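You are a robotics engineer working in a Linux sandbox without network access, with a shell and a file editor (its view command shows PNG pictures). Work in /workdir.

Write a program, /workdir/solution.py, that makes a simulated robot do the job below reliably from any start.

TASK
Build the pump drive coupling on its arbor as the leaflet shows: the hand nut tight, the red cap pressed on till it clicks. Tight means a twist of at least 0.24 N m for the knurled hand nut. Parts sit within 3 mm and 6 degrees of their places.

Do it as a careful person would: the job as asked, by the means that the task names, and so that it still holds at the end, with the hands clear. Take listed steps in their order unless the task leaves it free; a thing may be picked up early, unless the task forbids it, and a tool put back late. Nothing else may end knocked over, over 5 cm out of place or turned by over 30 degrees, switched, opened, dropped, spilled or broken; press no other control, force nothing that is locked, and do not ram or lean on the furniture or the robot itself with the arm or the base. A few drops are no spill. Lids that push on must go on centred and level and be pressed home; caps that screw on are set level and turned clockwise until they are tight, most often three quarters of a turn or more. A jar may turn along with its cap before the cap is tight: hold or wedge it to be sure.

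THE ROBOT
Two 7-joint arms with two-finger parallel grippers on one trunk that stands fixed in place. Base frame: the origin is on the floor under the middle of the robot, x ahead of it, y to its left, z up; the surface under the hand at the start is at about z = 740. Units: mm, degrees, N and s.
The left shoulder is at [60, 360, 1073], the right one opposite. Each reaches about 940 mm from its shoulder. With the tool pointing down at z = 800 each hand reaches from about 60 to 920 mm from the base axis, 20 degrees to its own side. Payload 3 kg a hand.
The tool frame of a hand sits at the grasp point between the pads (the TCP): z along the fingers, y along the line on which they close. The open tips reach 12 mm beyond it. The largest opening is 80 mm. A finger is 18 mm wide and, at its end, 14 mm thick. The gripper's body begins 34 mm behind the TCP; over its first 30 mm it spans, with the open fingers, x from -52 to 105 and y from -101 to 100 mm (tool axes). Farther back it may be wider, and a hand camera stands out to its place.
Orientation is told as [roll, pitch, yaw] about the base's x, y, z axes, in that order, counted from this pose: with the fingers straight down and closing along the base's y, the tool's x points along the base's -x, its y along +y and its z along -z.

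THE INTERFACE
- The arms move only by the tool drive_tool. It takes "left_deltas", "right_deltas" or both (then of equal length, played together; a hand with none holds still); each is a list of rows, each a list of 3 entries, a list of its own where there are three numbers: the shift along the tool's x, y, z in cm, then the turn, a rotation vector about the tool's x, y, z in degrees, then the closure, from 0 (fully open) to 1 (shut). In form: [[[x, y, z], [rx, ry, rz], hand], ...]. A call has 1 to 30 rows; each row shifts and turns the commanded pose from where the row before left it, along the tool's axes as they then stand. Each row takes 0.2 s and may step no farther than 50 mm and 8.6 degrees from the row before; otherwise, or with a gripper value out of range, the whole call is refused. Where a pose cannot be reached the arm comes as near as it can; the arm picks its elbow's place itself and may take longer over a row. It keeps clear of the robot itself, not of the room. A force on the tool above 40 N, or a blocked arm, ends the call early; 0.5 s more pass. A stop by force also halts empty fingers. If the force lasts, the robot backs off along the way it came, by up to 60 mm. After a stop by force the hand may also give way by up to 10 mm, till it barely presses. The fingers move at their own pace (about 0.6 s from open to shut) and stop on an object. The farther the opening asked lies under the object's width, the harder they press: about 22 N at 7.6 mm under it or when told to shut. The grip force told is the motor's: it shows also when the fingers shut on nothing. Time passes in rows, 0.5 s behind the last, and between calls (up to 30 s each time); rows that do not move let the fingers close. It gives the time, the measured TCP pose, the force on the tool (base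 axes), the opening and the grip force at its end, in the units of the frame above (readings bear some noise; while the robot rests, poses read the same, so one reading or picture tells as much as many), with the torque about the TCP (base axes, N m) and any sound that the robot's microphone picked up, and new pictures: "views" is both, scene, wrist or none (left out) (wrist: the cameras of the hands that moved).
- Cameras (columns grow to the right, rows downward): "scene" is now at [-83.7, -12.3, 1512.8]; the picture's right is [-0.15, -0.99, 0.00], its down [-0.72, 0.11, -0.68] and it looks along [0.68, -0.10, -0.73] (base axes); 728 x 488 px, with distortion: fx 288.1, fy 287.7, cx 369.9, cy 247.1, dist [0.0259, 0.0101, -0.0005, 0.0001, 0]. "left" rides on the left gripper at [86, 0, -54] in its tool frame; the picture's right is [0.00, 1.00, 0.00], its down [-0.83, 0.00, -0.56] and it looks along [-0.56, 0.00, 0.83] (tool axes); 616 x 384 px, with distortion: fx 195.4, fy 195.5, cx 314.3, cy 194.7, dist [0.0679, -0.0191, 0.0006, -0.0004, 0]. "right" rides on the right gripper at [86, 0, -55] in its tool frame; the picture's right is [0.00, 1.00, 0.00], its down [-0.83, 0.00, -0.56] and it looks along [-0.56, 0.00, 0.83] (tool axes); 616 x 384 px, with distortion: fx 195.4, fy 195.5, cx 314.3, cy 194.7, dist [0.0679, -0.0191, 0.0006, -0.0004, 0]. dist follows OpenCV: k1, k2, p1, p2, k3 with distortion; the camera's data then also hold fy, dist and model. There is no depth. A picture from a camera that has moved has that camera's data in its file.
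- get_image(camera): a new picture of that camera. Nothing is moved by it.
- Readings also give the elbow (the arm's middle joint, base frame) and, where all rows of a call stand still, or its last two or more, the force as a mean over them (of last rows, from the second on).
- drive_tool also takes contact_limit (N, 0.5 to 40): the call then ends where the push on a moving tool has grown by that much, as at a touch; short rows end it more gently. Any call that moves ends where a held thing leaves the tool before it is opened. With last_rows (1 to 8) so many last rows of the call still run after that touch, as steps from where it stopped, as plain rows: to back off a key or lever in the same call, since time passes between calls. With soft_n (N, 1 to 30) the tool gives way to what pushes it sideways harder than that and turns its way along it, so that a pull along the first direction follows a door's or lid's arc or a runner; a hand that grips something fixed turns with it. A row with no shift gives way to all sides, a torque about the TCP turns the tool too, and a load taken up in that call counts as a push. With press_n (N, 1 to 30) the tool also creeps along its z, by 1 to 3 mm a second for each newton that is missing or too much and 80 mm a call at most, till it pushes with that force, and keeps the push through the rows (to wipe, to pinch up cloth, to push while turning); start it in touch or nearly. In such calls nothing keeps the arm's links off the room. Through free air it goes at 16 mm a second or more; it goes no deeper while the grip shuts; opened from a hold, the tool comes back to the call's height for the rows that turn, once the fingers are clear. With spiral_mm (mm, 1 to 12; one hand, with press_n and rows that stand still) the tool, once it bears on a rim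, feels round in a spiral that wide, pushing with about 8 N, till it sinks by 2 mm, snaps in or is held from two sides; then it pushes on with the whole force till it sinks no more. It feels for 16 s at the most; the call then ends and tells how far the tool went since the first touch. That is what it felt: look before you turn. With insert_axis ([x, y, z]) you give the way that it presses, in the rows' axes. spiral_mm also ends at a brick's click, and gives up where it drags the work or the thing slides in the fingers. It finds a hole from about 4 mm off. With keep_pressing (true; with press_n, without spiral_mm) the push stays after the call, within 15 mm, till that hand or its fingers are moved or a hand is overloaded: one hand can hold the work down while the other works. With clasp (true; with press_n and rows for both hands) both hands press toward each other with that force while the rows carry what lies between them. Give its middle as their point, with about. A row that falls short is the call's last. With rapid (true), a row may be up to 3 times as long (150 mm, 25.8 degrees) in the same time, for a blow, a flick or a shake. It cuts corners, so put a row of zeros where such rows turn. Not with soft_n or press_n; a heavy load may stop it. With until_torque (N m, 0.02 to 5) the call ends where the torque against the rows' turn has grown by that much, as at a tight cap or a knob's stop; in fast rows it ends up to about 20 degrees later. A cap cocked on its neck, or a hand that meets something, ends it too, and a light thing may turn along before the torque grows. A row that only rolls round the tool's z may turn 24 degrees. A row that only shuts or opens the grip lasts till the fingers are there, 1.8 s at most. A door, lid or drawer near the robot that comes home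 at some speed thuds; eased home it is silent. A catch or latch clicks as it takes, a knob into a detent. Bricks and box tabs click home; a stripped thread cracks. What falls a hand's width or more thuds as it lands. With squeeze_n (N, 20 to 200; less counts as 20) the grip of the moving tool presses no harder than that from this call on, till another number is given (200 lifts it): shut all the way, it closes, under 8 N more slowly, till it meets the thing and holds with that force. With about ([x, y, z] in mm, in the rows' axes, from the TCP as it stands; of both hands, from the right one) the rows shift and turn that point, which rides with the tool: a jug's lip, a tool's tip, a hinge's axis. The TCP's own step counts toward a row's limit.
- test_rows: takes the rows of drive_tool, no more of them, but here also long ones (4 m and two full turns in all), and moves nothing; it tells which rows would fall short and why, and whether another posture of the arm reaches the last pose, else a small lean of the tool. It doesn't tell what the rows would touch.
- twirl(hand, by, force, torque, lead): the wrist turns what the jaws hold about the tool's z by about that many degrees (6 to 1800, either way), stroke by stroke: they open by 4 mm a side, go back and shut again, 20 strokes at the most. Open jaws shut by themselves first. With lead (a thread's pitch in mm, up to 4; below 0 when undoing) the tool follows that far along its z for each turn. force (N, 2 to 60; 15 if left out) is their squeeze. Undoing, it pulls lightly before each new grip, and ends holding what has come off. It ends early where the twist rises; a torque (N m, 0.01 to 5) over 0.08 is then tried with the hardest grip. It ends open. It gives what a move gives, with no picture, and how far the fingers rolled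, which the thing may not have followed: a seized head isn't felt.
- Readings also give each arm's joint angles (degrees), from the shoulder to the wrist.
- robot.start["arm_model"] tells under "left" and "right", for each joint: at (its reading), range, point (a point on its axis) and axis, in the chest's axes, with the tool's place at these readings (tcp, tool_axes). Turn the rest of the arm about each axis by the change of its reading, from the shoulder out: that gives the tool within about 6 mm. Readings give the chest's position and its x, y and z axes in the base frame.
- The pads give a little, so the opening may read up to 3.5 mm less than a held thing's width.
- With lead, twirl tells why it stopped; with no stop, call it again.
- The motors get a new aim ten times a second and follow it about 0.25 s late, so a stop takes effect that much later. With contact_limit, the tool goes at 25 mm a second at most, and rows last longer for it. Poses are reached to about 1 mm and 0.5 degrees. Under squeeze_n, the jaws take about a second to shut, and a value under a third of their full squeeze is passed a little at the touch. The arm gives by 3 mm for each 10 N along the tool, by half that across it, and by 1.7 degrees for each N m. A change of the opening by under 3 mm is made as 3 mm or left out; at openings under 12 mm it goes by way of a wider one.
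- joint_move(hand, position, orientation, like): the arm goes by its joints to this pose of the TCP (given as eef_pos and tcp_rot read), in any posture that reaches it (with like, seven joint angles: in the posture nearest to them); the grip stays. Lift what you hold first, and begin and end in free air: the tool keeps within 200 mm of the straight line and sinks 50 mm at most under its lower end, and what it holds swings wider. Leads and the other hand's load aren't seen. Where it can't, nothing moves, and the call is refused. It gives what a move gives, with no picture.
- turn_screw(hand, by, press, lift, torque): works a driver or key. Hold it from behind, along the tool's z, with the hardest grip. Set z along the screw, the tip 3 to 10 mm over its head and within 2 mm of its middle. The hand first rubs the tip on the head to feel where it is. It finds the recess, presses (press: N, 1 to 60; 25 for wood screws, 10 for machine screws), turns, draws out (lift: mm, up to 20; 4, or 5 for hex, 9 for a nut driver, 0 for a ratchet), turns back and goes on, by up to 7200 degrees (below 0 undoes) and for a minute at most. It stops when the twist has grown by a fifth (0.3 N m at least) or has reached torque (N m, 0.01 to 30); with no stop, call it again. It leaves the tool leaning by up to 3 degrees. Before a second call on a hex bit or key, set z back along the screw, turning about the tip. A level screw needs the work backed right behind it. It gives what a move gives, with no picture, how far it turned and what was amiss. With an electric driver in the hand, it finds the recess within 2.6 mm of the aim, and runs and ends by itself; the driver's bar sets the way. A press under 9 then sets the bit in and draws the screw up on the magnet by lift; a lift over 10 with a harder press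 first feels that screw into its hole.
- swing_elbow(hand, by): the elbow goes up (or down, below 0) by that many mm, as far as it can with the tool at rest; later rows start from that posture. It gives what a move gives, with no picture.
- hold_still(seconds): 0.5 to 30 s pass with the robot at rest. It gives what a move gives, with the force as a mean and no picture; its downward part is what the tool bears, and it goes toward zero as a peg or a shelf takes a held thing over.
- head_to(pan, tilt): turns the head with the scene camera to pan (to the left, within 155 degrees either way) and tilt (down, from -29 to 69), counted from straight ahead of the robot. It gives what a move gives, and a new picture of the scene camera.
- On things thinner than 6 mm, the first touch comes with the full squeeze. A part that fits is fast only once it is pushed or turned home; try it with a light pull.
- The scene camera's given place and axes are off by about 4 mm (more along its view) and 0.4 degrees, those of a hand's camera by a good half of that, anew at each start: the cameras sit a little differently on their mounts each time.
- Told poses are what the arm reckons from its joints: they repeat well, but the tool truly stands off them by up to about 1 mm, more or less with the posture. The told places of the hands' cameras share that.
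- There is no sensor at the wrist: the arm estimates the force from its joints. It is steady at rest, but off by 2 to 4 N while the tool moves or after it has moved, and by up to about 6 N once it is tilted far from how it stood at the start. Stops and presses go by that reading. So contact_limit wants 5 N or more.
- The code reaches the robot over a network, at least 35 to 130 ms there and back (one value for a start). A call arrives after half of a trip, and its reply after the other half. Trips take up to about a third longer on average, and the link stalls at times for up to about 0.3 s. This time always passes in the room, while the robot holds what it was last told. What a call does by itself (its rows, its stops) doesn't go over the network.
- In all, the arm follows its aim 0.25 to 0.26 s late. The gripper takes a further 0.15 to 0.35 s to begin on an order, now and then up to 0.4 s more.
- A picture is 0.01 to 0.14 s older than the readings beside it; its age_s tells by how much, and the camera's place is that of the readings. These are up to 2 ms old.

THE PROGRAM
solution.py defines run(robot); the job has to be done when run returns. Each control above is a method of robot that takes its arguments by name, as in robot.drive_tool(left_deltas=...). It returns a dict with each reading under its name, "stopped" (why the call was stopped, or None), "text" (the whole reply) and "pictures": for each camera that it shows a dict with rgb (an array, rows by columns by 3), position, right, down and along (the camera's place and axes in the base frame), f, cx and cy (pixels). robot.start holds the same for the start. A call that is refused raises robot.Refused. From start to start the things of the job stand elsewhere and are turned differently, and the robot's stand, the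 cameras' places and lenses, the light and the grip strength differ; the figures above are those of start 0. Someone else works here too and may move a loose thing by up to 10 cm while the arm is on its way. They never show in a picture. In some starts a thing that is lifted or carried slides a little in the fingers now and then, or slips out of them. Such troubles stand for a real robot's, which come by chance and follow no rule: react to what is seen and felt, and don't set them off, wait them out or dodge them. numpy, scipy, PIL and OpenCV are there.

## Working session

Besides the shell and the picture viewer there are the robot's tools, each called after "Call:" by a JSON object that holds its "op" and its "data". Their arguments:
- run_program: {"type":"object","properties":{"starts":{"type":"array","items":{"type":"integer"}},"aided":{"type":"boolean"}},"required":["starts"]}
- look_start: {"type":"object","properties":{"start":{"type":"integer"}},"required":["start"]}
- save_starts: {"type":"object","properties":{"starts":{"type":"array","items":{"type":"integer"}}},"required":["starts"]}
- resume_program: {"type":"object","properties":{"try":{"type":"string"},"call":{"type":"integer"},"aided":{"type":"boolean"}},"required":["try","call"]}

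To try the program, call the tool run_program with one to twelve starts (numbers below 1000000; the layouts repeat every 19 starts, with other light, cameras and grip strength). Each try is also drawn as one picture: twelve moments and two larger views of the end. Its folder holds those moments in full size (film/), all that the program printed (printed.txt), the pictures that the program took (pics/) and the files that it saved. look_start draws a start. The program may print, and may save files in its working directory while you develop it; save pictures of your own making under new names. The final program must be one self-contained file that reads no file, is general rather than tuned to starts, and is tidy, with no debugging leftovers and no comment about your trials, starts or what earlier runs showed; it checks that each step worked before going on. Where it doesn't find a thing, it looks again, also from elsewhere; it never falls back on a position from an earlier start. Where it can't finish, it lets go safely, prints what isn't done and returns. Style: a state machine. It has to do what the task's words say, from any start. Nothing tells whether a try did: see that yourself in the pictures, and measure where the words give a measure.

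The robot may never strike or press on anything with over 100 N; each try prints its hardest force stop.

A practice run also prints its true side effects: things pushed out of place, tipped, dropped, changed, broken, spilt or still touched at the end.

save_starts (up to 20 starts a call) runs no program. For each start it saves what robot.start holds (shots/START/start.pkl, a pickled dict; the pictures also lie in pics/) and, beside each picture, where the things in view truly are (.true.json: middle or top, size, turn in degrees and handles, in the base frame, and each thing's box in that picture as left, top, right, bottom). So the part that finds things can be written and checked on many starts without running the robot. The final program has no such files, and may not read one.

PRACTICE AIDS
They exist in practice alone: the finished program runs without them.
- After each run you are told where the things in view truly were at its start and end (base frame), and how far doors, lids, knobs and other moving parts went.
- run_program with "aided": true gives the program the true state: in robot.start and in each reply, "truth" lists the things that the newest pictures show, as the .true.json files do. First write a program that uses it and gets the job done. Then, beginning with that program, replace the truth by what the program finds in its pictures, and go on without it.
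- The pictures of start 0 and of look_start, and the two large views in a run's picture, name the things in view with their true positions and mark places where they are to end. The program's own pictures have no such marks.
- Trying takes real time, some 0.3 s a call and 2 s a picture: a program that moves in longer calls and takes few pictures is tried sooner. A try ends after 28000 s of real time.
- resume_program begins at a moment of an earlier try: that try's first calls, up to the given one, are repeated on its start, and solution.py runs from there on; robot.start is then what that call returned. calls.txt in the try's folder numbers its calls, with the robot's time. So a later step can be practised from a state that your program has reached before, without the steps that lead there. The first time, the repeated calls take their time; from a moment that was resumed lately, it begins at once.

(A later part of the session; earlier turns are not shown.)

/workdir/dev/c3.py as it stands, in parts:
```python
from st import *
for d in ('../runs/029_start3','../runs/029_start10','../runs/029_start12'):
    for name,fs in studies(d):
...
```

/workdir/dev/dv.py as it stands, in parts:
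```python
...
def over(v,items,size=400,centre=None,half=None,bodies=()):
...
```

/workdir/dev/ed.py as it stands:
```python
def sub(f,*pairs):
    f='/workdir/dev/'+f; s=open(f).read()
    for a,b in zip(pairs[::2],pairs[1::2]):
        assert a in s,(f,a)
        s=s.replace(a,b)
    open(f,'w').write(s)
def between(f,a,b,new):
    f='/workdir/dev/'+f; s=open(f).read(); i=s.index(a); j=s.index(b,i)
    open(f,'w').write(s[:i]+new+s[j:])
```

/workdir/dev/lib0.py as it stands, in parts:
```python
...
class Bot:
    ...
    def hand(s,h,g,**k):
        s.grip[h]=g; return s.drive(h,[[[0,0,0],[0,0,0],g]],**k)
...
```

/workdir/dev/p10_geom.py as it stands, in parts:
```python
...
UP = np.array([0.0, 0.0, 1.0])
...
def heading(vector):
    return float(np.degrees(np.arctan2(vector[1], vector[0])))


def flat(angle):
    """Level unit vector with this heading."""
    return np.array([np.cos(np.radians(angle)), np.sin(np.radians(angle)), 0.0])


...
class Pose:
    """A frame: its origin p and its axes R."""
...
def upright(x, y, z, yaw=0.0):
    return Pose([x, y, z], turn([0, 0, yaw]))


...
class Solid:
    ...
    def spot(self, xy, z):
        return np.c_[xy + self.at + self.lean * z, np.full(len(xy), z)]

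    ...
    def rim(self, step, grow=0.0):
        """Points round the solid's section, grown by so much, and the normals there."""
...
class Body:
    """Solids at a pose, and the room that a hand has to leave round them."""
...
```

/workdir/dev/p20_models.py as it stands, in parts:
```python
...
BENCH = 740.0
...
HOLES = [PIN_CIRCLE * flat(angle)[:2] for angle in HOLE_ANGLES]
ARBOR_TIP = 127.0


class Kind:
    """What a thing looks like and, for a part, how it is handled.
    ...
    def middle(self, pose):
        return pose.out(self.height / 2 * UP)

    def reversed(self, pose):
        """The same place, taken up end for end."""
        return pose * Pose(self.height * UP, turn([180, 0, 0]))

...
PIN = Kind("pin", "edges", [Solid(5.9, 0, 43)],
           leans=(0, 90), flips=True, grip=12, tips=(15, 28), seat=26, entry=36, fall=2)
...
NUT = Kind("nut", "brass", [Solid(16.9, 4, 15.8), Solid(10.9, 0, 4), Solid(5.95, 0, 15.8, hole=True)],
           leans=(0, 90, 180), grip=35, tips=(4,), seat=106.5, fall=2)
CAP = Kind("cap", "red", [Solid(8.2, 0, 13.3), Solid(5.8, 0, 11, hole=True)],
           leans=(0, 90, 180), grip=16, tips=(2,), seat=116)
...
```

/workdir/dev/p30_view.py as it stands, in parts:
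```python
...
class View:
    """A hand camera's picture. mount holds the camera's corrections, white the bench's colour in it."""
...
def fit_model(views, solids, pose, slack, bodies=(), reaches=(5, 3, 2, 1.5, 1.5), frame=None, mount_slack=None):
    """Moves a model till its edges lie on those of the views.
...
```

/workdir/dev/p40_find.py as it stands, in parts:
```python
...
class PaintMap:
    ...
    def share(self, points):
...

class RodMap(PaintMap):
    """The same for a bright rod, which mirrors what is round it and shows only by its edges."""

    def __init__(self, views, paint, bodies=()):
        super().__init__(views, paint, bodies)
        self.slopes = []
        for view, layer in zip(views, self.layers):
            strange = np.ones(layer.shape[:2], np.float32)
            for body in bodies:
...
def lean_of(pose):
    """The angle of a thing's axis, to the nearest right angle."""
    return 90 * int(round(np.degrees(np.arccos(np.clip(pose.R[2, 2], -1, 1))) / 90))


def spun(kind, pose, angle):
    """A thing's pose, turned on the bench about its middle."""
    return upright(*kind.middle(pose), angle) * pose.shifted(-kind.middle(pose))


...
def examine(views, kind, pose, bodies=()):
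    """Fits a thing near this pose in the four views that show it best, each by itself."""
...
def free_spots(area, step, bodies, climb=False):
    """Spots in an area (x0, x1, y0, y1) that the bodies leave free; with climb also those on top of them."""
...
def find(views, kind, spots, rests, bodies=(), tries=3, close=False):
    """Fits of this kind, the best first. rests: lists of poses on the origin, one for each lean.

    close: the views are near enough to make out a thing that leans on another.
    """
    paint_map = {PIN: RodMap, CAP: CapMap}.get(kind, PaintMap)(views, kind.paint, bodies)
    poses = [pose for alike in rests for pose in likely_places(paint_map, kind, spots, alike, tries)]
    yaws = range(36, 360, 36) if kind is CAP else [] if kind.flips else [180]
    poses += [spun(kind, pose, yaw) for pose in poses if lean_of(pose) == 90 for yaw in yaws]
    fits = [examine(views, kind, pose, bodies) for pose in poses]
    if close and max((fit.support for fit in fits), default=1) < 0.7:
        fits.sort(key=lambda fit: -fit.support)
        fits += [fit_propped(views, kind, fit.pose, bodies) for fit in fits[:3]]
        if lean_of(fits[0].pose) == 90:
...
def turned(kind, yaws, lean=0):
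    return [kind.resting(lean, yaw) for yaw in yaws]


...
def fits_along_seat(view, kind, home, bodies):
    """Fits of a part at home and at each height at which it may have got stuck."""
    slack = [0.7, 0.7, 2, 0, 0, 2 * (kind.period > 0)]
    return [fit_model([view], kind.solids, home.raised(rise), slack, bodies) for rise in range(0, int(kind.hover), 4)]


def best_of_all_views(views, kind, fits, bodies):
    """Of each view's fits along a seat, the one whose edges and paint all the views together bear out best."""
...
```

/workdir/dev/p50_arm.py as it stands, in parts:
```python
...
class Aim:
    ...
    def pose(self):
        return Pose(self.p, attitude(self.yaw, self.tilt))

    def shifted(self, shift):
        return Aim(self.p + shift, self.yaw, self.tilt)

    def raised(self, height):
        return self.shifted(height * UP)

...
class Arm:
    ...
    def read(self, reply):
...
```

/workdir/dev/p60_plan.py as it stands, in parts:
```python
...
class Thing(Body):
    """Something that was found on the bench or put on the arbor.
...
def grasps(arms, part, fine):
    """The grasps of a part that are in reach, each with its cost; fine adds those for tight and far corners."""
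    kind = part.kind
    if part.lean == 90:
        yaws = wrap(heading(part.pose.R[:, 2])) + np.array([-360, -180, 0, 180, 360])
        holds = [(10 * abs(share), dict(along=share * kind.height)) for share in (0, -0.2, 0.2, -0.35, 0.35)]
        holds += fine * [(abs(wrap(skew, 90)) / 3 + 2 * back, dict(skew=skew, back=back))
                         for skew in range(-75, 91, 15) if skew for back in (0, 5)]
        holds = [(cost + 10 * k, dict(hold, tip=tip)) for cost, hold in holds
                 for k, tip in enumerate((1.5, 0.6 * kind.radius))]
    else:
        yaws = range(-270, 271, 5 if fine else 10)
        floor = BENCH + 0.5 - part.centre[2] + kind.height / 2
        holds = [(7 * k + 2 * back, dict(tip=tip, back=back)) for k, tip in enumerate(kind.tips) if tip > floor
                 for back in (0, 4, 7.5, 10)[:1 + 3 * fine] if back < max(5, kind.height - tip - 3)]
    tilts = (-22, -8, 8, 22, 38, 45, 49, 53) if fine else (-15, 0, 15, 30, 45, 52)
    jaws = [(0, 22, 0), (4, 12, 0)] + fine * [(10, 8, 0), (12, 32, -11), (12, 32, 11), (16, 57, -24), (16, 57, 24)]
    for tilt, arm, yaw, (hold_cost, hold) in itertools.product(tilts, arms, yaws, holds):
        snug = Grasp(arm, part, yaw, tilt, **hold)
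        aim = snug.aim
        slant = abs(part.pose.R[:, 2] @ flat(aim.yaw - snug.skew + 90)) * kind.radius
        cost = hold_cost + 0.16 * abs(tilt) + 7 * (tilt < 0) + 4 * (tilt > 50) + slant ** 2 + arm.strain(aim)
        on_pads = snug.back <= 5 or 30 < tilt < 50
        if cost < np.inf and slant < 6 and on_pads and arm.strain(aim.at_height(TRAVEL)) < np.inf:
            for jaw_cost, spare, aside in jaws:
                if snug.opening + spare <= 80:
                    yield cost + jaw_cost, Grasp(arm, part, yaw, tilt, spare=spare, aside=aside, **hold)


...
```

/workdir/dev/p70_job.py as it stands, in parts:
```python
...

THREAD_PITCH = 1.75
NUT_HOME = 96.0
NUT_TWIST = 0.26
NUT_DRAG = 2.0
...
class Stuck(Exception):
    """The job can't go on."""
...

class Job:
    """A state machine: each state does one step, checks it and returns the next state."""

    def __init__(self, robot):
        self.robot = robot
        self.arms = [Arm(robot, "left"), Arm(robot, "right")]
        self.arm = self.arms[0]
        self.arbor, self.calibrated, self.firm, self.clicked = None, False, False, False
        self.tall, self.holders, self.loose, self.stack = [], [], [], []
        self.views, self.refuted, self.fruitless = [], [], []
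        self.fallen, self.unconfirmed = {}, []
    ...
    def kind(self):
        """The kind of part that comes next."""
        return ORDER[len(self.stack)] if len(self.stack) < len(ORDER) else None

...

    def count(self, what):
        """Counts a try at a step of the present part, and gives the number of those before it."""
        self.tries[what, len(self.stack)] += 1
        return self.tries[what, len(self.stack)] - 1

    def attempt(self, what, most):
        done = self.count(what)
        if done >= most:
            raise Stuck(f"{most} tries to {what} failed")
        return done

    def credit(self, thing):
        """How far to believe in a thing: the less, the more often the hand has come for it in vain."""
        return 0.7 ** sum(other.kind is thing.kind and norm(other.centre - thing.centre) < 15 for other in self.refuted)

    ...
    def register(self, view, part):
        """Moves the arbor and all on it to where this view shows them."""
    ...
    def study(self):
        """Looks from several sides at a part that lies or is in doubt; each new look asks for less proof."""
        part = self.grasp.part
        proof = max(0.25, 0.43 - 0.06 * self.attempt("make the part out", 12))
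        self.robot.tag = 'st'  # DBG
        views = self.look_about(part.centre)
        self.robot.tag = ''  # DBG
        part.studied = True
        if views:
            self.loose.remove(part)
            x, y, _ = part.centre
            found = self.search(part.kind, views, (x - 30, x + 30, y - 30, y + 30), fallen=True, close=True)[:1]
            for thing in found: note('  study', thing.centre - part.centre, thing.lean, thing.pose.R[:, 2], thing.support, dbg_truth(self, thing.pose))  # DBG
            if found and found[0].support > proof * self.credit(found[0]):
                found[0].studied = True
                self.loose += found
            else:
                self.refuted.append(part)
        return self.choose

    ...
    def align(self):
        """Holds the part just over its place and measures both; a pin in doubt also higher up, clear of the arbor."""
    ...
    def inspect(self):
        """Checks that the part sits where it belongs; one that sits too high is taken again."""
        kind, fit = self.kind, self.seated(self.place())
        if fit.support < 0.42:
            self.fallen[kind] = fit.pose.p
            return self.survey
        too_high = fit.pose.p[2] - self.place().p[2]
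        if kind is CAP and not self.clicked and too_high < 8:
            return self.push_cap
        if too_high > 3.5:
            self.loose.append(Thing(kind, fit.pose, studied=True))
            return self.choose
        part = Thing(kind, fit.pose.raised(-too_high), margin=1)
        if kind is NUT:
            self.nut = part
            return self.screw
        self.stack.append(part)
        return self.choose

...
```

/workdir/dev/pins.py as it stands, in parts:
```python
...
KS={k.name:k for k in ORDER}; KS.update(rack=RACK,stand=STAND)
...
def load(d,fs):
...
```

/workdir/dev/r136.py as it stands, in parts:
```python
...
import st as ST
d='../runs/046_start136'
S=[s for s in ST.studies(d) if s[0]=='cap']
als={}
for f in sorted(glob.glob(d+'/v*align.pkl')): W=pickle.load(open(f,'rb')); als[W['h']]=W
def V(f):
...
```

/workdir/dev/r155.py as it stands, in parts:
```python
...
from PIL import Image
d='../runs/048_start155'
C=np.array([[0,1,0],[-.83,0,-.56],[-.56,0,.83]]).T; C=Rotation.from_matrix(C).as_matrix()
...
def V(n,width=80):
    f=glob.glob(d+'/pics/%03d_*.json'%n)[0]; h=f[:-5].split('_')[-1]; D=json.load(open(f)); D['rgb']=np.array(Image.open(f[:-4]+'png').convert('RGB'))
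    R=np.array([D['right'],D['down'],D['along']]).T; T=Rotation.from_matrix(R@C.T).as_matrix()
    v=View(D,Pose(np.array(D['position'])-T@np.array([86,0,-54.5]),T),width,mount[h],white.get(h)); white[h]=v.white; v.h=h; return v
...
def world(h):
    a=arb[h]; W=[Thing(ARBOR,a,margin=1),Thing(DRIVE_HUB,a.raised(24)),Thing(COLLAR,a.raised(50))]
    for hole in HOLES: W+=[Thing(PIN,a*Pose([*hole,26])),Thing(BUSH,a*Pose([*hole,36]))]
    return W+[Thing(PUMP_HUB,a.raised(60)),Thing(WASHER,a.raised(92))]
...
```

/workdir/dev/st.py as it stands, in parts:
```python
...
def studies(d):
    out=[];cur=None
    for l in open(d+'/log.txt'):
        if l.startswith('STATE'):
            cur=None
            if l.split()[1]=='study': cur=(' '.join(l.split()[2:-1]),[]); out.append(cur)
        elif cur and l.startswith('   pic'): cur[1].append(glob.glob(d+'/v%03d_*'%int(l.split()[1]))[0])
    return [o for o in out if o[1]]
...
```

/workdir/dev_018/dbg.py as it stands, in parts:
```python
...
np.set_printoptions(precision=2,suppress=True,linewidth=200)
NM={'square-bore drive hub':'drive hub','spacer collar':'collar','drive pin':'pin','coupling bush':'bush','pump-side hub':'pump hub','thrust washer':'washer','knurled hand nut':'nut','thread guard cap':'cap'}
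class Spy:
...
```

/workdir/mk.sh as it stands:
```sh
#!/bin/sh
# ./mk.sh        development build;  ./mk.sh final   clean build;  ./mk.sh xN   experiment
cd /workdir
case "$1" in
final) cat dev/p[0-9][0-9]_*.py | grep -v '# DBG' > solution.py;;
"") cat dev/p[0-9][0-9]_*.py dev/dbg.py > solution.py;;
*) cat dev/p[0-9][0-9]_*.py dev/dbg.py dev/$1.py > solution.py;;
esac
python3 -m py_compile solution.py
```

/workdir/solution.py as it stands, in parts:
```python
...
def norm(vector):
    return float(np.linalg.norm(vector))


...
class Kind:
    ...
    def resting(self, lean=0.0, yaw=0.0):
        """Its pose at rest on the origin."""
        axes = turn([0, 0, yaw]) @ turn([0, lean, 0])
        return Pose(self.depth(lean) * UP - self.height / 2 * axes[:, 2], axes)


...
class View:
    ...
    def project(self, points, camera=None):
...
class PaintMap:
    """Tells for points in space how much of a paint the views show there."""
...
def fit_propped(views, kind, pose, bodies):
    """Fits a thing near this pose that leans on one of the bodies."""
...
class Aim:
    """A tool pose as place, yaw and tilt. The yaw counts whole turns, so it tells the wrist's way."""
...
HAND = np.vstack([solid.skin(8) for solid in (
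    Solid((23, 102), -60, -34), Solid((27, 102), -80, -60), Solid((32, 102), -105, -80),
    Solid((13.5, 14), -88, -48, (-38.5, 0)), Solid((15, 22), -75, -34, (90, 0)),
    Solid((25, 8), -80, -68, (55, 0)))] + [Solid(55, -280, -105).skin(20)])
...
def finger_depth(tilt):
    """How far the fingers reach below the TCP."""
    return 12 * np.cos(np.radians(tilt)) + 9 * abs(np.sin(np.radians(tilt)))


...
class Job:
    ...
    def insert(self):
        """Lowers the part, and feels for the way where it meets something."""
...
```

View /tmp/a.png

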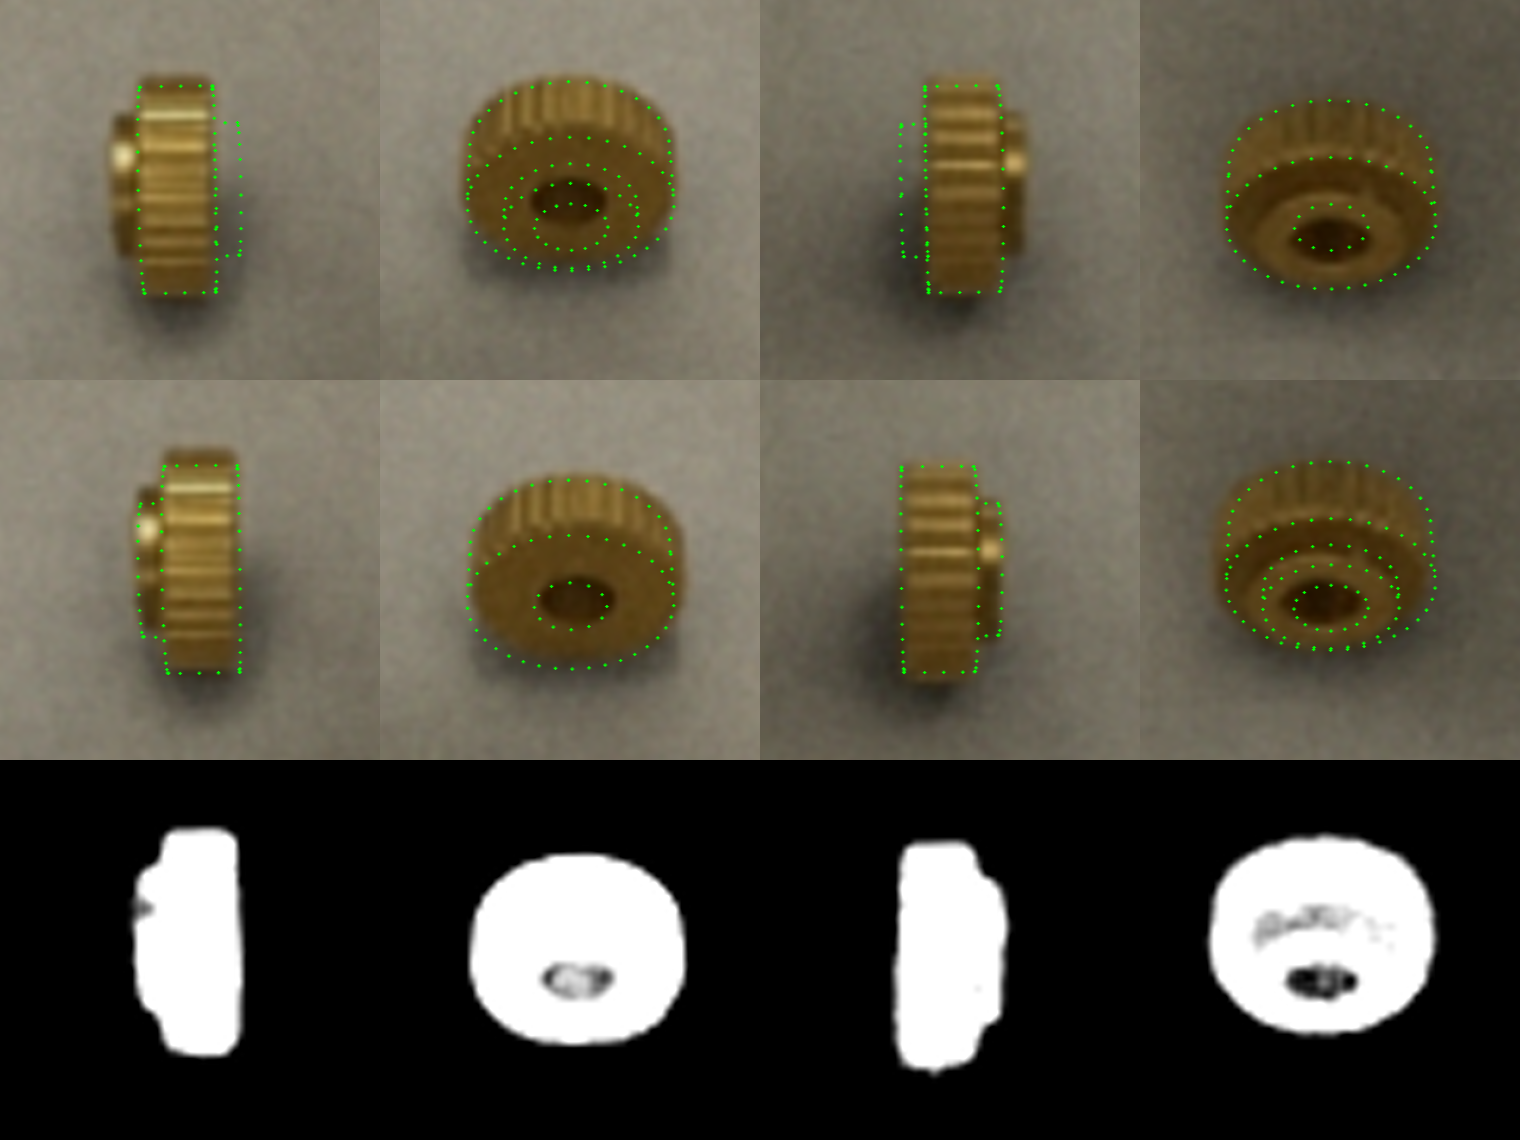

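```bash
cd /workdir; cp -r dev dev_old/dev_048 2>/dev/null; cd dev; PYTHONPATH=. python3 - <<'E'
from ed import *
sub('p40_find.py','''class RodMap(PaintMap):''','''class NutMap(PaintMap):
    """The same for the nut, whose shoulder stands out of its outline on one side only."""

    def match(self, kind, pose):
        shoulder = kind.solids[1].spot(kind.solids[1].rim(3, -4)[0], 2.0)
        lead = self.share(pose.out(shoulder)).mean() - self.share(pose.out(shoulder + kind.height * UP)).mean()
        return super().match(kind, pose) * min(1.0, 1 + lead)


class RodMap(PaintMap):''',
'{PIN: RodMap, CAP: CapMap}','{PIN: RodMap, NUT: NutMap, CAP: CapMap}',
'''    """A thing's pose, turned on the bench about its middle."""
    return upright(*kind.middle(pose), angle) * pose.shifted(-kind.middle(pose))''',
'''    """A thing's pose, turned on the bench about the middle of its main solid."""
    pivot = pose.out((kind.solids[0].z0 + kind.solids[0].z1) / 2 * UP)
    return upright(*pivot, angle) * pose.shifted(-pivot)''')
E
cd ..; ./mk.sh; cd dev; cat > n1.py <<'E'
from r155 import *
import st as ST
def report(tag,vs,x,y,W):
    pm=NutMap(vs,'brass',W)
    rests=[turned(NUT,range(0,180,15) if lean==90 else [0],lean) for lean in NUT.leans]
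    out=[]
    for dx,dy in ((0,0),(1,-1.4),(-1.3,2),(2,1)):
        r=find(vs,NUT,free_spots((x-30+dx,x+30,y-30+dy,y+30),3,W,True),rests,W,4,True)
        out.append(f"{np.round(r[0].pose.R[:,2],1)} {r[0].support:.2f}" if r else 'none')
    f=r[0]
    b=NUT.solids[0]; mid=f.pose.out((b.z0+b.z1)/2*UP)
    alt=spun(NUT,f.pose,180) if lean_of(f.pose)==90 else NUT.reversed(f.pose)
    g=examine(vs,NUT,alt,W); f=examine(vs,NUT,f.pose,W)
    print(tag,out,f"| edge {f.support:.2f}/{f.count} match {pm.match(NUT,f.pose):.2f} alt {g.support:.2f}/{g.count} match {pm.match(NUT,g.pose):.2f}",flush=True)
for ns in ((373,376,379),(398,401,404,408),(460,463,466,469),(475,478,481,484),(506,509,512,515),(736,739,742,745),(794,797,800,803),(808,811,814,817),(881,885,888,891)):
    vs=[V(n) for n in ns]; c=np.mean([v.hand.p+50*flat(heading(v.hand.R[:,1])-90) for v in vs],0)
    report(ns[0],vs,c[0],c[1],world(vs[0].h))
for d in ['027_start18','029_start10','029_start12','029_start16','029_start3','031_start45','038_start77','039_start55','039_start85','040_start85','046_start134','046_start136']:
    d='../runs/'+d; als={}
    for f in sorted(glob.glob(d+'/v*align.pkl')): A=pickle.load(open(f,'rb')); als[A['h']]=A; 
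    for name,fs in ST.studies(d):
        if name!='nut': continue
        Ds=[pickle.load(open(f,'rb')) for f in fs]; h=Ds[0]['h']
        vs=[View(D['pic'],rd(D['last'],h),D['last'][h+'_width'],als[h]['mount'],als[h]['white']) for D in Ds]
        t=[t for D in Ds for t in D['truth'] or [] if t['name']=='knurled hand nut']
        if not t: continue
        t=t[0]; W=[Thing(KS[n],Pose(p,R),margin=1) for n,p,R in A['world'] if n not in('nut','cap')]
        report((d[8:],t['tilt'],t['yaw']),vs,*t['centre'][:2],W)
E
time python3 n1.py
```

```text
373 ['[ 0.  0. -1.] 0.76', '[ 0.  0. -1.] 0.76', '[ 0.  0. -1.] 0.75', '[ 0.  0. -1.] 0.76'] | edge 0.77/330 match 0.98 alt 0.73/216 match 0.98
398 ['[ 0.  0. -1.] 0.71', '[ 0.  0. -1.] 0.69', '[ 0.  0. -1.] 0.70', '[ 0.  0. -1.] 0.69'] | edge 0.71/444 match 0.99 alt 0.75/288 match 0.98
460 ['[ 0.  0. -1.] 0.72', '[ 0.  0. -1.] 0.72', '[ 0.  0. -1.] 0.71', '[ 0.  0. -1.] 0.72'] | edge 0.73/451 match 0.99 alt 0.75/280 match 0.98
475 ['[ 0.  0. -1.] 0.76', '[ 0.  0. -1.] 0.76', '[ 0.  0. -1.] 0.76', '[ 0.  0. -1.] 0.76'] | edge 0.76/448 match 0.99 alt 0.78/288 match 0.98
506 ['[-0.7 -0.7  0. ] 0.79', '[-0.7 -0.7  0. ] 0.80', '[-0.7 -0.7  0. ] 0.80', '[-0.7 -0.7  0. ] 0.77'] | edge 0.79/369 match 0.99 alt 0.65/407 match 0.48
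736 ['[ 0.  0. -1.] 0.73', '[ 0.  0. -1.] 0.73', '[ 0.  0. -1.] 0.72', '[ 0.  0. -1.] 0.73'] | edge 0.73/447 match 0.99 alt 0.73/282 match 0.98
794 ['[ 0.  0. -1.] 0.74', '[ 0.  0. -1.] 0.74', '[ 0.  0. -1.] 0.74', '[ 0.  0. -1.] 0.74'] | edge 0.74/453 match 1.00 alt 0.75/277 match 0.98
808 ['[ 0.  0. -1.] 0.70', '[ 0.  0. -1.] 0.71', '[ 0.  0. -1.] 0.71', '[ 0.  0. -1.] 0.71'] | edge 0.71/444 match 0.99 alt 0.77/288 match 0.98
881 ['[ 0.  0. -1.] 0.76', '[ 0.  0. -1.] 0.75', '[ 0.  0. -1.] 0.74', '[ 0.  0. -1.] 0.75'] | edge 0.76/448 match 0.99 alt 0.79/288 match 0.96
('027_start18', 0, -86.0) ['[0. 0. 1.] 0.84', '[0. 0. 1.] 0.84', '[0. 0. 1.] 0.84', '[0. 0. 1.] 0.84'] | edge 0.85/288 match 0.99 alt 0.42/444 match 0.96
('029_start10', 0, 36.0) ['[0. 0. 1.] 0.77', '[0. 0. 1.] 0.78', '[0. 0. 1.] 0.77', '[0. 0. 1.] 0.77'] | edge 0.81/264 match 0.96 alt 0.40/440 match 0.99
('029_start12', 180, -67.0) ['[ 0.  0. -1.] 0.78', '[ 0.  0. -1.] 0.77', '[ 0.  0. -1.] 0.81', '[ 0.  0. -1.] 0.80'] | edge 0.84/322 match 0.98 alt 0.77/196 match 0.94
('029_start12', 90, 138.0) ['[0.7 0.7 0. ] 0.85', '[0.7 0.7 0. ] 0.85', '[0.7 0.7 0. ] 0.85', '[0.7 0.7 0. ] 0.85'] | edge 0.87/381 match 0.99 alt 0.64/361 match 0.47
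('029_start3', 159, 98.0) ['[0. 0. 1.] 0.59', '[0. 0. 1.] 0.60', '[0. 0. 1.] 0.60', '[0. 0. 1.] 0.55'] | edge 0.57/282 match 0.97 alt 0.46/453 match 0.95
('029_start3', 90, 136.0) ['[0.7 0.7 0. ] 0.72', '[0.7 0.7 0. ] 0.84', '[0.7 0.7 0. ] 0.86', '[0.7 0.7 0. ] 0.71'] | edge 0.86/345 match 0.99 alt 0.63/352 match 0.49
('029_start3', 90, 136.0) ['[0.7 0.7 0. ] 0.79', '[0.7 0.7 0. ] 0.81', '[0.7 0.7 0. ] 0.82', '[0.7 0.7 0. ] 0.82'] | edge 0.83/375 match 1.00 alt 0.67/357 match 0.48
('031_start45', 0, -65.0) ['[0. 0. 1.] 0.84', '[0. 0. 1.] 0.84', '[0. 0. 1.] 0.83', '[0. 0. 1.] 0.82'] | edge 0.84/270 match 0.99 alt 0.44/444 match 0.98
('038_start77', 0, -140.0) ['[0. 0. 1.] 0.81', '[0. 0. 1.] 0.82', '[0. 0. 1.] 0.80', '[0. 0. 1.] 0.80'] | edge 0.81/282 match 0.99 alt 0.40/444 match 0.98
('039_start55', 0, -13.0) ['[0. 0. 1.] 0.83', '[0. 0. 1.] 0.80', '[0. 0. 1.] 0.78', '[0. 0. 1.] 0.80'] | edge 0.85/59 match 0.98 alt 0.47/92 match 0.96
('039_start85', 0, -64.0) ['[0. 0. 1.] 0.76', '[0. 0. 1.] 0.76', '[0. 0. 1.] 0.76', '[0. 0. 1.] 0.76'] | edge 0.88/138 match 0.87 alt 0.45/222 match 0.92
('040_start85', 0, -74.0) ['[0. 0. 1.] 0.86', '[0. 0. 1.] 0.86', '[0. 0. 1.] 0.86', '[0. 0. 1.] 0.86'] | edge 0.86/288 match 0.99 alt 0.44/444 match 0.95
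('046_start134', 0, -169.0) ['[0. 0. 1.] 0.82', '[0. 0. 1.] 0.83', '[0. 0. 1.] 0.83', '[0. 0. 1.] 0.82'] | edge 0.83/288 match 1.00 alt 0.44/456 match 0.97
('046_start136', 0, -108.0) ['[0. 0. 1.] 0.86', '[0. 0. 1.] 0.85', '[0. 0. 1.] 0.86', '[0. 0. 1.] 0.86'] | edge 0.85/268 match 1.00 alt 0.45/444 match 0.95
('046_start136', 0, -125.0) ['[0. 0. 1.] 0.85', '[0. 0. 1.] 0.85', '[0. 0. 1.] 0.85', '[0. 0. 1.] 0.85'] | edge 0.86/276 match 0.99 alt 0.43/445 match 0.95
real	2m34.379s
user	2m33.700s
sys	0m0.243s
```

```bash
cd /workdir/dev; cat > n2.py <<'E'
from r155 import *
import st as ST
d='../runs/029_start3'; als={}
for f in sorted(glob.glob(d+'/v*align.pkl')): A=pickle.load(open(f,'rb')); als[A['h']]=A
fs=[fs for name,fs in ST.studies(d) if name=='nut'][0]
Ds=[pickle.load(open(f,'rb')) for f in fs]; h=Ds[0]['h']
vs=[View(D['pic'],rd(D['last'],h),D['last'][h+'_width'],als[h]['mount'],als[h]['white']) for D in Ds]
t=[t for D in Ds for t in D['truth'] or [] if t['name']=='knurled hand nut'][0]; print(t); c=np.array(t['centre'])
W=[Thing(KS[n],Pose(p,R),margin=1) for n,p,R in A['world'] if n not in('nut','cap')]
print(W[0].pose.p)
print([ (u['name'],u['centre']) for u in Ds[0]['truth'] if norm(u['centre']-c)<120])
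pm=NutMap(vs,'brass',W)
f=fit_propped(vs,NUT,NUT.resting(180).shifted([c[0],c[1],740]),W); print(NUT.middle(f.pose)-c,f.pose.R[:,2],f.support,f.count,pm.match(NUT,f.pose),PaintMap.match(pm,NUT,f.pose))
cv2.imwrite('/tmp/a.png',np.hstack([over(v,[(NUT.solids,f.pose)],380,v.project(c),45,W) for v in vs])[...,::-1])
E
python3 n2.py; cat > /tmp/h.py <<'E'
import sys; sys.path.insert(0,'/workdir')
from solution import *
for tilt in (45,49,52,53):
    for tip in (4,2.5,1.5):
        aim=Aim([0,0,tip+finger_depth(tilt)],0,tilt); print(tilt,tip,round(aim.pose.out(HAND)[:,2].min()-4,1))
E
python3 /tmp/h.py
```

```text
{'name': 'knurled hand nut', 'centre': [685.0, -428.0, 754.0], 'size': [34.0, 34.0, 16.0], 'yaw': 98.0, 'tilt': 159, 'foot_top_z': [739.0, 769.0]}
[684.6  -69.62 739.74]
[('knurled hand nut', [685.0, -428.0, 754.0]), ('washer stand', [720.0, -416.0, 746.0])]
[1.25 1.15 0.12] [ 0.37  0.17 -0.91] 0.0 450 0.978218710710051 0.9930454832160417
45 4 12.0
45 2.5 10.5
45 1.5 9.5
49 4 6.9
49 2.5 5.4
49 1.5 4.4
52 4 3.1
52 2.5 1.6
52 1.5 0.6
53 4 1.8
53 2.5 0.3
53 1.5 -0.7
```

View /tmp/a.png

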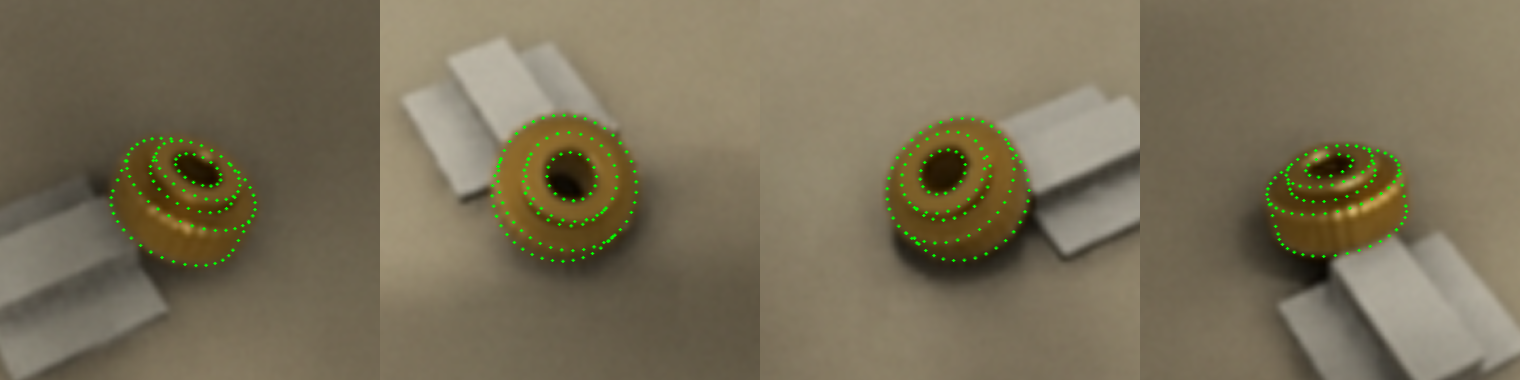

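```bash
cd /workdir/dev; for f in x[3-9]*.py x10.py; do echo "== $f"; head -c 1500 $f; echo; done | head -190; grep -n "attempt(\|\.count(\"\|self.tries\|stack.append" p70_job.py
```

```text
== x3.py
def calibrate(a,ax,ay):
    vs=[]
    a.move(Aim([ax,ay,950],0))
    for yaw,tilt in [(0,0),(90,0),(180,0),(170,45)]:
        a.move(Aim([ax,ay,905],-a.side*yaw,tilt),rest=2); vs.append(a.look())
    f=fit_model(vs,ARBOR,upright(ax,ay,BENCH),[10,10,.7,0,0,3],reaches=(9,7,5,3,2,1.5,1.5),mount_slack=[3,3,3,.3,.3,.3])
    a.mount=f.mount; a.fix=f.pose; print('cal',f.pose.p,f.pose.yaw,f.support,f.mount)
    a.move(Aim([ax,ay,950],-a.side*90))
def low(tilt): return 12*np.cos(np.radians(tilt))+9*abs(np.sin(np.radians(tilt)))
def pick(a,t,yaw,tilt,tip,dia,off=0,**k):
    kind=NM[t['name']]; S=SHAPES[kind]; a.robot.tag='pick'+kind.replace(' ','')
    P=upright(*t['centre'][:2],t['foot_top_z'][0],t['yaw'])
    def grasp(P): return Aim(P.p+UP*(tip+low(tilt))+flat(yaw)*2*tilt/45,yaw,tilt)
    a.closure=0
    g=grasp(P); a.move(a.aim.at_height(930),g.at_height(930),g.raised(60),rest=2); v=[a.look()]
    sl=[5,5,.3,0,0,5*('hub' in kind)]
    f=fit_model(v,S,P,sl); 
    a.closure=1-(dia+20)/80
    a.move(grasp(f.pose).raised(25),rest=2); v.append(a.look())
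    f=fit_model(v,S,f.pose,sl); print(kind,f.pose.p-P.p,f.pose.yaw,f.support)
    g=grasp(f.pose).shifted(off*flat(yaw)); a.move(g,step=10,contact_limit=8)
    a.open_to(0,**k)
    held=a.pose.inverse()*f.pose
    a.move(g.raised(20),step=10,rest=2); show(a,'lift')
    f2=fit_model([a.look()],S,a.pose*held,[2,2,1,2,2,3*('hub' in kind)],reaches=(3,2,1.5,1.5))
    d=(a.pose*held).inverse()*f2.pose; print('inhand',upright(0,0,0,yaw).into(f2
== x3b.py
def run(robot):
    robot=Spy(robot)
    r=robot.hold_still(seconds=0.5); robot.start=r
    L,R=Arm(robot,'left'),Arm(robot,'right')
    a=R; a.closure=1-52/80
    p=np.array([635,-115.7,852.]); a.aim.yaw=90+wrap(a.aim.yaw-90)
    def ny(): a.look(); return [t['yaw'] for t in robot.truth if t['name'] in('knurled hand nut','thrust washer')]
    def stroke(lim,shut,deg=60,per=3,sg=1):
        a.closure=1-52/80
        a.move(Aim(p,110+sg*10),Aim(p,110),rest=1)
        if shut: a.open_to(0,rest=1)
        b=a.torque[2]
        r=a.drive([[[0,0,0],[0,0,per*sg],a.closure]]*int(deg/per),until_torque=lim); a.adopt(a.pose)
        out=(lim,shut,per,bool(r['stopped']),round(110-a.aim.yaw,1),b,a.torque[2])
        a.open_to(52); print('S',out,ny())
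    for lim in (.06,.1,.15): stroke(lim,0)
    for lim in (.15,.2,.25,.3,.3,.35,.35,.4,.4,.45,.5,.6): stroke(lim,1)
    for lim in (.3,.35,.4,.45,.5): stroke(lim,1,120,8)
    for lim in (.1,.15,.2,.25,.3,.35,.4): stroke(lim,1,12,1,-1)

== x4.py
def run(robot):
    robot=Spy(robot); arms=[Arm(robot,'left'),Arm(robot,'right')]
    for a in arms: a.move(Aim([400,330*a.side,1000],0))
    for a in arms:
        robot.tag='sv'
        for x,y in [(470,330),(710,330),(710,90),(470,90)]:
            a.move(Aim([x,y*a.side,950],0),rest=2); a.look()
        a.move(Aim([400,330*a.side,1000],0))

== x5.py

def run(robot):
    robot=Spy(robot); j=Job(robot); a=j.arms[0]; j.arm=a
    def st(t):
        print(t,a.joints,a.reply['left_elbow'],a.pose.p,a.reply['time_s'])
    a.move(a.home,rest=2)
    for n in (2,2,3):
        for k in range(n):
            a.move(*[Aim([x,y,950],0) for x,y in LOOKOUTS],rest=1)
        a.move(a.home,rest=2); st('home')
        r=a.read(robot.joint_move(hand='left',position=a.home.p.tolist(),orientation=[0.,0.,0.],like=[0,-2,0,90,0,92,0])); st('jm'); a.adopt(a.pose)

== x6.py

class DropJob(Job):
    def carry(self):
        if self.holding() and len(self.stack) in DROPS and self.count('dropped')<DROPS[len(self.stack)]:
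            a=self.arm; f=RNG.uniform(0,0.6)
            a.move(a.aim.at_height(TRAVEL))
            end=Aim(self.arbor.pose.p,a.aim.yaw,a.aim.tilt).at_height(TRAVEL); mid=a.aim.toward(end,f); mid.tilt+=RNG.uniform(20,60)*(abs(mid.tilt)<30)
            a.move(mid); a.closure=0.0; a.move(mid.toward(end,0.25),step=15,rest=3); log('   DROP (test) at',mid.p)
            return self.lost
        return Job.carry(self)
def run(robot):
    global RNG,DROPS
    RNG=np.random.default_rng(int(abs(robot.start['left_eef_pos'][0])*10))
    DROPS={11:1,12:1,13:1}
    DropJob(Spy(robot)).run()

== x7.py

_grasps=grasps
FORCE=[0]
def grasps(arms,part,fine):
    for c,g in _grasps(arms,part,fine):
        if FORCE[0] and part.lean==90 and g.skew!=FORCE[0]: continue
        yield c,g
class DropJob(Job):
    def carry(self):
        if self.holding() and len(self.stack) in DROPS and self.count('dropped')<DROPS[len(self.stack)]:
            a=self.arm; f=RNG.uniform(0,0.6)
            a.move(a.aim.at_height(TRAVEL))
            end=Aim(self.arbor.pose.p,a.aim.yaw,a.aim.tilt).at_height(TRAVEL); mid=a.aim.toward(end,f); mid.tilt+=RNG.uniform(20,35)*(abs(mid.tilt)<30)
            if a.strain(mid)>8: mid.tilt=a.aim.tilt
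            a.move(mid); a.closure=0.0; a.move(mid.toward(end,0.25),step=15,rest=3); log('   DROP (test) at',mid.p)
            FORCE[0]=int(RNG.choice([-75,-60,-45,-30,-15,15,30,45,60,75,90,90,90]))
            return self.lost
        if self.holding(): FORCE[0]=0
        return Job.carry(self)
    def survey(self):
        if self.tries['find the part where a hand can take it',len(self.stack)]>0: FORCE[0]=0
        return Job.survey(self)
def run(robot):
    global RNG,DROPS
    RNG=np.random.default_rng(int(abs(robot.start['left_eef_pos'][0])*10))
    DROPS={int(k):1 for k in RNG.choice([2,3,4,5],2,replace=False)}; DROPS.update({int(k):1 for k in RNG.choice([6,7,8,9],2,replace=False)}); DROPS[13]=1
    DropJob(Spy(robot)).run()

== x8.py

class NoPress(Job):
    def press_cap(self):
        self.clicked = "snap" in self.arm.sounds
        return self.release
def run(robot):
    NoPress(Spy(robot)).run()

== x9.py

class Fake(Job):
    def release(self):
        if len(self.stack) in FAKES and not self.count('fake'):
            arm=self.arm; here=arm.aim; put=self.put
            arm.move(here.raised(60),step=10); self.glide(arm.aim.at_height(TRAVEL)); self.set_down(); log('   FAKE')
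            self.fallen.pop(self.kind); arm.closure=1-(self.kind.grip+11)/80
            self.go(here.raised(40)); self.put=put
            return self.inspect
        return Job.release(self)
def run(robot):
    global FAKES
    k=int(abs(robot.start['left_eef_pos'][0])*10)
    FAKES={1,2+k%4,2+(k+2)%4,6+k%4,11+k%2}
    Fake(Spy(robot)).run()

== x10.py

# experiment: the first take of each part is by the fingers' corners
_grasps=grasps
_done=collections.Counter()
_choose=Job.choose
def grasps(arms,part,fine):
    n=len(JOB.stack)
    force=JOB.tries["get a hold that suits the place",n]==0 and JOB.tries["get at the part",n]<2 and part.lean==0 and part.kind not in (COLLAR,WASHER) and n not in (4,5,8,9)
    want=10 if part.kind in (PIN,BUSH,PUMP_HUB) and n not in (3,7) else 7.5
    for c,g in _grasps(arms,part,fine):
        if not force or (g.back==want and g.tilt==49): yield c,g
def choose(self):
    global JOB
    JOB=self
    return _choose(self)
Job.choose=choose
_set_down=Job.set_down
def set_down(self):
    arm=self.arm
    if self.kind in (BUSH,PIN) and arm.name=='right' and self.grasp.back==10 and not _done[self.kind]:
        _done[self.kind]+=1
        put=Put(Pose([962 if self.kind is BUSH else 965,-413,BENCH]),177)
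        note('  FAR',put.aim(self.held).p,put_room(arm,self.kind,self.held,put,self.bodies()),arm.strain(put.aim(self.held)))
        if put_room(arm,self.kind,self.held,put,self.bodies())>0 and self.can_go(arm,put.aim(self.held)):
            self.go(put.aim(self.held,30))
            arm.move(put.aim(self.held,-0.5),step=5,free=False,contact_limit=7)
            part=Thing(self.kind,arm.pose*self.held,support=0.5); self.fallen[self.kind]=part.centre
            self.let_go(); note('  FAR set',part.centre)
            return part
    return _set_down(self)
Job.set_down=set_down

35:        self.tries = collections.Counter()
94:        self.tries[what, len(self.stack)] += 1
95:        return self.tries[what, len(self.stack)] - 1
97:    def attempt(self, what, most):
227:        round_number = self.attempt("find the arbor and the leaflet", 3)
248:        self.attempt("calibrate the cameras", 3)
273:        round_number = self.attempt("find the part where a hand can take it", 8)
316:        proof = max(0.25, 0.43 - 0.06 * self.attempt("make the part out", 12))
362:        self.attempt("get at the part", 14)
365:        if not self.undisturbed(arm.look(), part) and self.count("look for what was moved") < 2:
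437:        self.attempt("get a hold that suits the place", 6)
478:        self.attempt("keep hold of the part", 6)
488:        self.attempt("get through without a touch", 4)
499:        again = self.attempt("set the part on its place", 15) % 4
606:        self.stack.append(part)
612:        force = 20 + 7 * self.attempt("make the cap click", 2)
658:        last = self.attempt("tighten the nut", 8) >= 5
676:        self.stack.append(self.nut)
```

```bash
cd /workdir/dev; PYTHONPATH=. python3 - <<'E'
from ed import *
import re
sub('p20_models.py','ARBOR_TIP = 127.0\n','ARBOR_TIP = 127.0\nTHREAD_PITCH = 1.75\nNUT_HOME = 96.0\n')
sub('p40_find.py','''    """Fits of a part at home and at each height at which it may have got stuck."""
    slack = [0.7, 0.7, 2, 0, 0, 2 * (kind.period > 0)]
    return [fit_model([view], kind.solids, home.raised(rise), slack, bodies) for rise in range(0, int(kind.hover), 4)]
''','''    """Fits of a part at home and at each height at which it may have got stuck; of the nut also upside down."""
    poses = [home.raised(rise) for rise in range(0, int(kind.hover), 4)]
    if kind is NUT:
        poses.append(kind.reversed(upright(*home.p[:2], BENCH + NUT_HOME)))
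    return [fit_model([view], kind.solids, pose, [0.7, 0.7, 2, 0, 0, 2 * (kind.period > 0)], bodies) for pose in poses]
''')
sub('p60_plan.py','''        holds = [(7 * k + 2 * back, dict(tip=tip, back=back)) for k, tip in enumerate(kind.tips) if tip > floor
''','''        tips = (2, 4) if part.lean else kind.tips
        holds = [(7 * k + 2 * back, dict(tip=tip, back=back)) for k, tip in enumerate(tips) if tip > floor
''')
sub('p70_job.py','THREAD_PITCH = 1.75\nNUT_HOME = 96.0\n','',
'''class Job:
    """A state machine: each state does one step, checks it and returns the next state."""
''','''class Tries(collections.Counter):
    """How often each step has been tried."""

    def count(self, what, most=np.inf):
        """Counts one more try, and gives the number of those before it."""
        if self[what] >= most:
            raise Stuck(f"{most} tries to {what} failed")
        self[what] += 1
        return self[what] - 1


class Job:
    """A state machine: each state does one step, checks it and returns the next state.

    tries counts the steps taken for the present part, seeking those taken since a hand last held it.
    """
''',
'self.tries = collections.Counter()','self.tries, self.seeking = Tries(), Tries()',
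'self.attempt("find the part where a hand can take it", 8)','self.seeking.count("find the part where a hand can take it", 8)',
'self.attempt("make the part out", 12)','self.seeking.count("make the part out", 12)',
'self.attempt("get at the part", 14)','self.seeking.count("get at the part", 14)',
'self.count("look for what was moved")','self.seeking.count("look for what was moved")',
'"get a hold that suits the place", 6','"get a hold that suits the place", 12',
'"keep hold of the part", 6','"keep hold of the part", 12',
'"set the part on its place", 15','"set the part on its place", 23',
'''        self.loose.remove(part)
        self.put, self.clicked = None, False
''','''        self.loose.remove(part)
        self.seeking.clear()
        self.put, self.clicked = None, False
''',
'''        self.stack.append(part)
        return self.choose
''','''        return self.next_after(part)

    def next_after(self, part):
        """Takes a part as done, and gives the state that begins with the next one."""
        self.stack.append(part)
        self.nut, self.tries, self.seeking = None, Tries(), Tries()
        return self.choose
''',
'''        self.stack.append(self.nut)
        self.nut = None
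        return self.choose
''','''        return self.next_after(self.nut)
''',
'''"""Checks that the part sits where it belongs; one that sits too high is taken again."""''',
'''"""Checks that the part sits where it belongs; one that sits too high or upside down is taken again."""''',
'if too_high > 3.5:','if too_high > 3.5 or lean_of(fit.pose):')
between('p70_job.py','    def count(self, what):\n        """Counts a try at a step of','    def credit(','')
s=open('p70_job.py').read().replace('self.attempt(','self.tries.count('); open('p70_job.py','w').write(s)
E
cat ed.py; sed -n 95,112p p70_job.py; cd ..; ./mk.sh; cd dev; cat > n3.py <<'E'
from r155 import *
for ns in ((534,),(534,538,541,544,548),(625,),(625,628,631,634,637)):
    vs=[V(n,46 if n in (534,625) else 80) for n in ns]; W=world('right'); a=W[0].pose; fits=[]
    for v in vs:
        job=Job.__new__(Job); job.arbor=W[0]; job.stack=W[1:]; job.tall=[]; job.holders=[]; job.loose=[]; job.arm=type('A',(),{})()
        job.register(v,Body(NUT.solids,W[0].pose.raised(NUT.seat)))
        fits.append(fits_along_seat(v,NUT,W[0].pose.raised(NUT.seat),W))
        print([(round(f.support,2),f.count) for f in fits[-1]])
    b=best_of_all_views(vs,NUT,fits,W); print(ns,b.pose.p-W[0].pose.p,b.pose.R[:,2],b.support,b.count)
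E
python3 n3.py | sed 's/np.float64//g'; rm -f log.txt
```

```text
def sub(f,*pairs):
    f='/workdir/dev/'+f; s=open(f).read()
    for a,b in zip(pairs[::2],pairs[1::2]):
        assert a in s,(f,a)
        s=s.replace(a,b)
    open(f,'w').write(s)
def between(f,a,b,new):
    f='/workdir/dev/'+f; s=open(f).read(); i=s.index(a); j=s.index(b,i)
    open(f,'w').write(s[:i]+new+s[j:])
                   key=lambda thing: norm(thing.pose.p - self.put.place.p))

    def holding(self):
        return self.grasp.holds(self.arm.width)

    def rise(self):
        """How far the held part is above its place."""
        return (self.arm.pose * self.held).p[2] - self.put.place.p[2]

    def credit(self, thing):
        """How far to believe in a thing: the less, the more often the hand has come for it in vain."""
        return 0.7 ** sum(other.kind is thing.kind and norm(other.centre - thing.centre) < 15 for other in self.refuted)

    def tried_in_vain(self, grasp):
        """Tells whether the hand has failed to get down to a grasp much like this one."""
        aim = grasp.aim
        return any(arm is grasp.arm and norm(other.p - aim.p) < 8 and abs(other.yaw - aim.yaw) < 12
                   and abs(other.tilt - aim.tilt) < 3 for arm, other in self.fruitless)
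[(0.39, 130), (0.34, 132), (0.33, 172), (0.21, 172), (0.35, 174), (0.31, 115), (0.19, 113), (0.26, 200), (0.65, 136)]
(534,) [ -0.31  -0.3  111.95] [ 0. -0. -1.] 0.48702067136764526 136
[(0.39, 130), (0.34, 132), (0.33, 172), (0.21, 172), (0.35, 174), (0.31, 115), (0.19, 113), (0.26, 200), (0.65, 136)]
[(0.25, 79), (0.29, 69), (0.19, 61), (0.25, 42), (0.19, 39), (0.26, 32), (0.57, 8), (0.0, 0), (0.6, 89)]
[(0.28, 79), (0.39, 68), (0.34, 59), (0.36, 42), (0.38, 39), (0.45, 27), (0.0, 0), (0.0, 0), (0.61, 89)]
[(0.22, 77), (0.31, 68), (0.21, 63), (0.22, 42), (0.2, 39), (0.31, 34), (0.62, 8), (0.0, 0), (0.6, 95)]
[(0.44, 81), (0.28, 66), (0.28, 62), (0.28, 42), (0.2, 39), (0.32, 32), (0.0, 0), (0.0, 0), (0.78, 89)]
(534, 538, 541, 544, 548) [  0.11  -0.14 112.25] [ 0. -0. -1.] 0.4851572831352073 498
[(0.41, 85), (0.2, 91), (0.26, 111), (0.18, 113), (0.16, 118), (0.13, 123), (0.12, 123), (0.17, 129), (0.61, 120)]
(625,) [ -0.5   -0.41 112.01] [ 0. -0. -1.] 0.4603648781776428 120
[(0.41, 85), (0.2, 91), (0.26, 111), (0.18, 113), (0.16, 118), (0.13, 123), (0.12, 123), (0.17, 129), (0.61, 120)]
[(0.38, 81), (0.31, 65), (0.22, 54), (0.21, 42), (0.22, 38), (0.19, 28), (0.0, 0), (0.0, 0), (0.63, 96)]
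[(0.48, 81), (0.39, 66), (0.34, 58), (0.34, 42), (0.25, 39), (0.44, 26), (0.0, 0), (0.0, 0), (0.63, 89)]
[(0.28, 78), (0.24, 70), (0.24, 64), (0.22, 43), (0.22, 39), (0.28, 34), (0.5, 10), (0.0, 0), (0.6, 100)]
[(0.4, 80), (0.32, 68), (0.31, 62), (0.29, 42), (0.19, 39), (0.27, 31), (0.0, 0), (0.0, 0), (0.82, 89)]
(625, 628, 631, 634, 637) [ -0.22  -0.32 112.18] [ 0. -0. -1.] 0.4907674989116336 494
```

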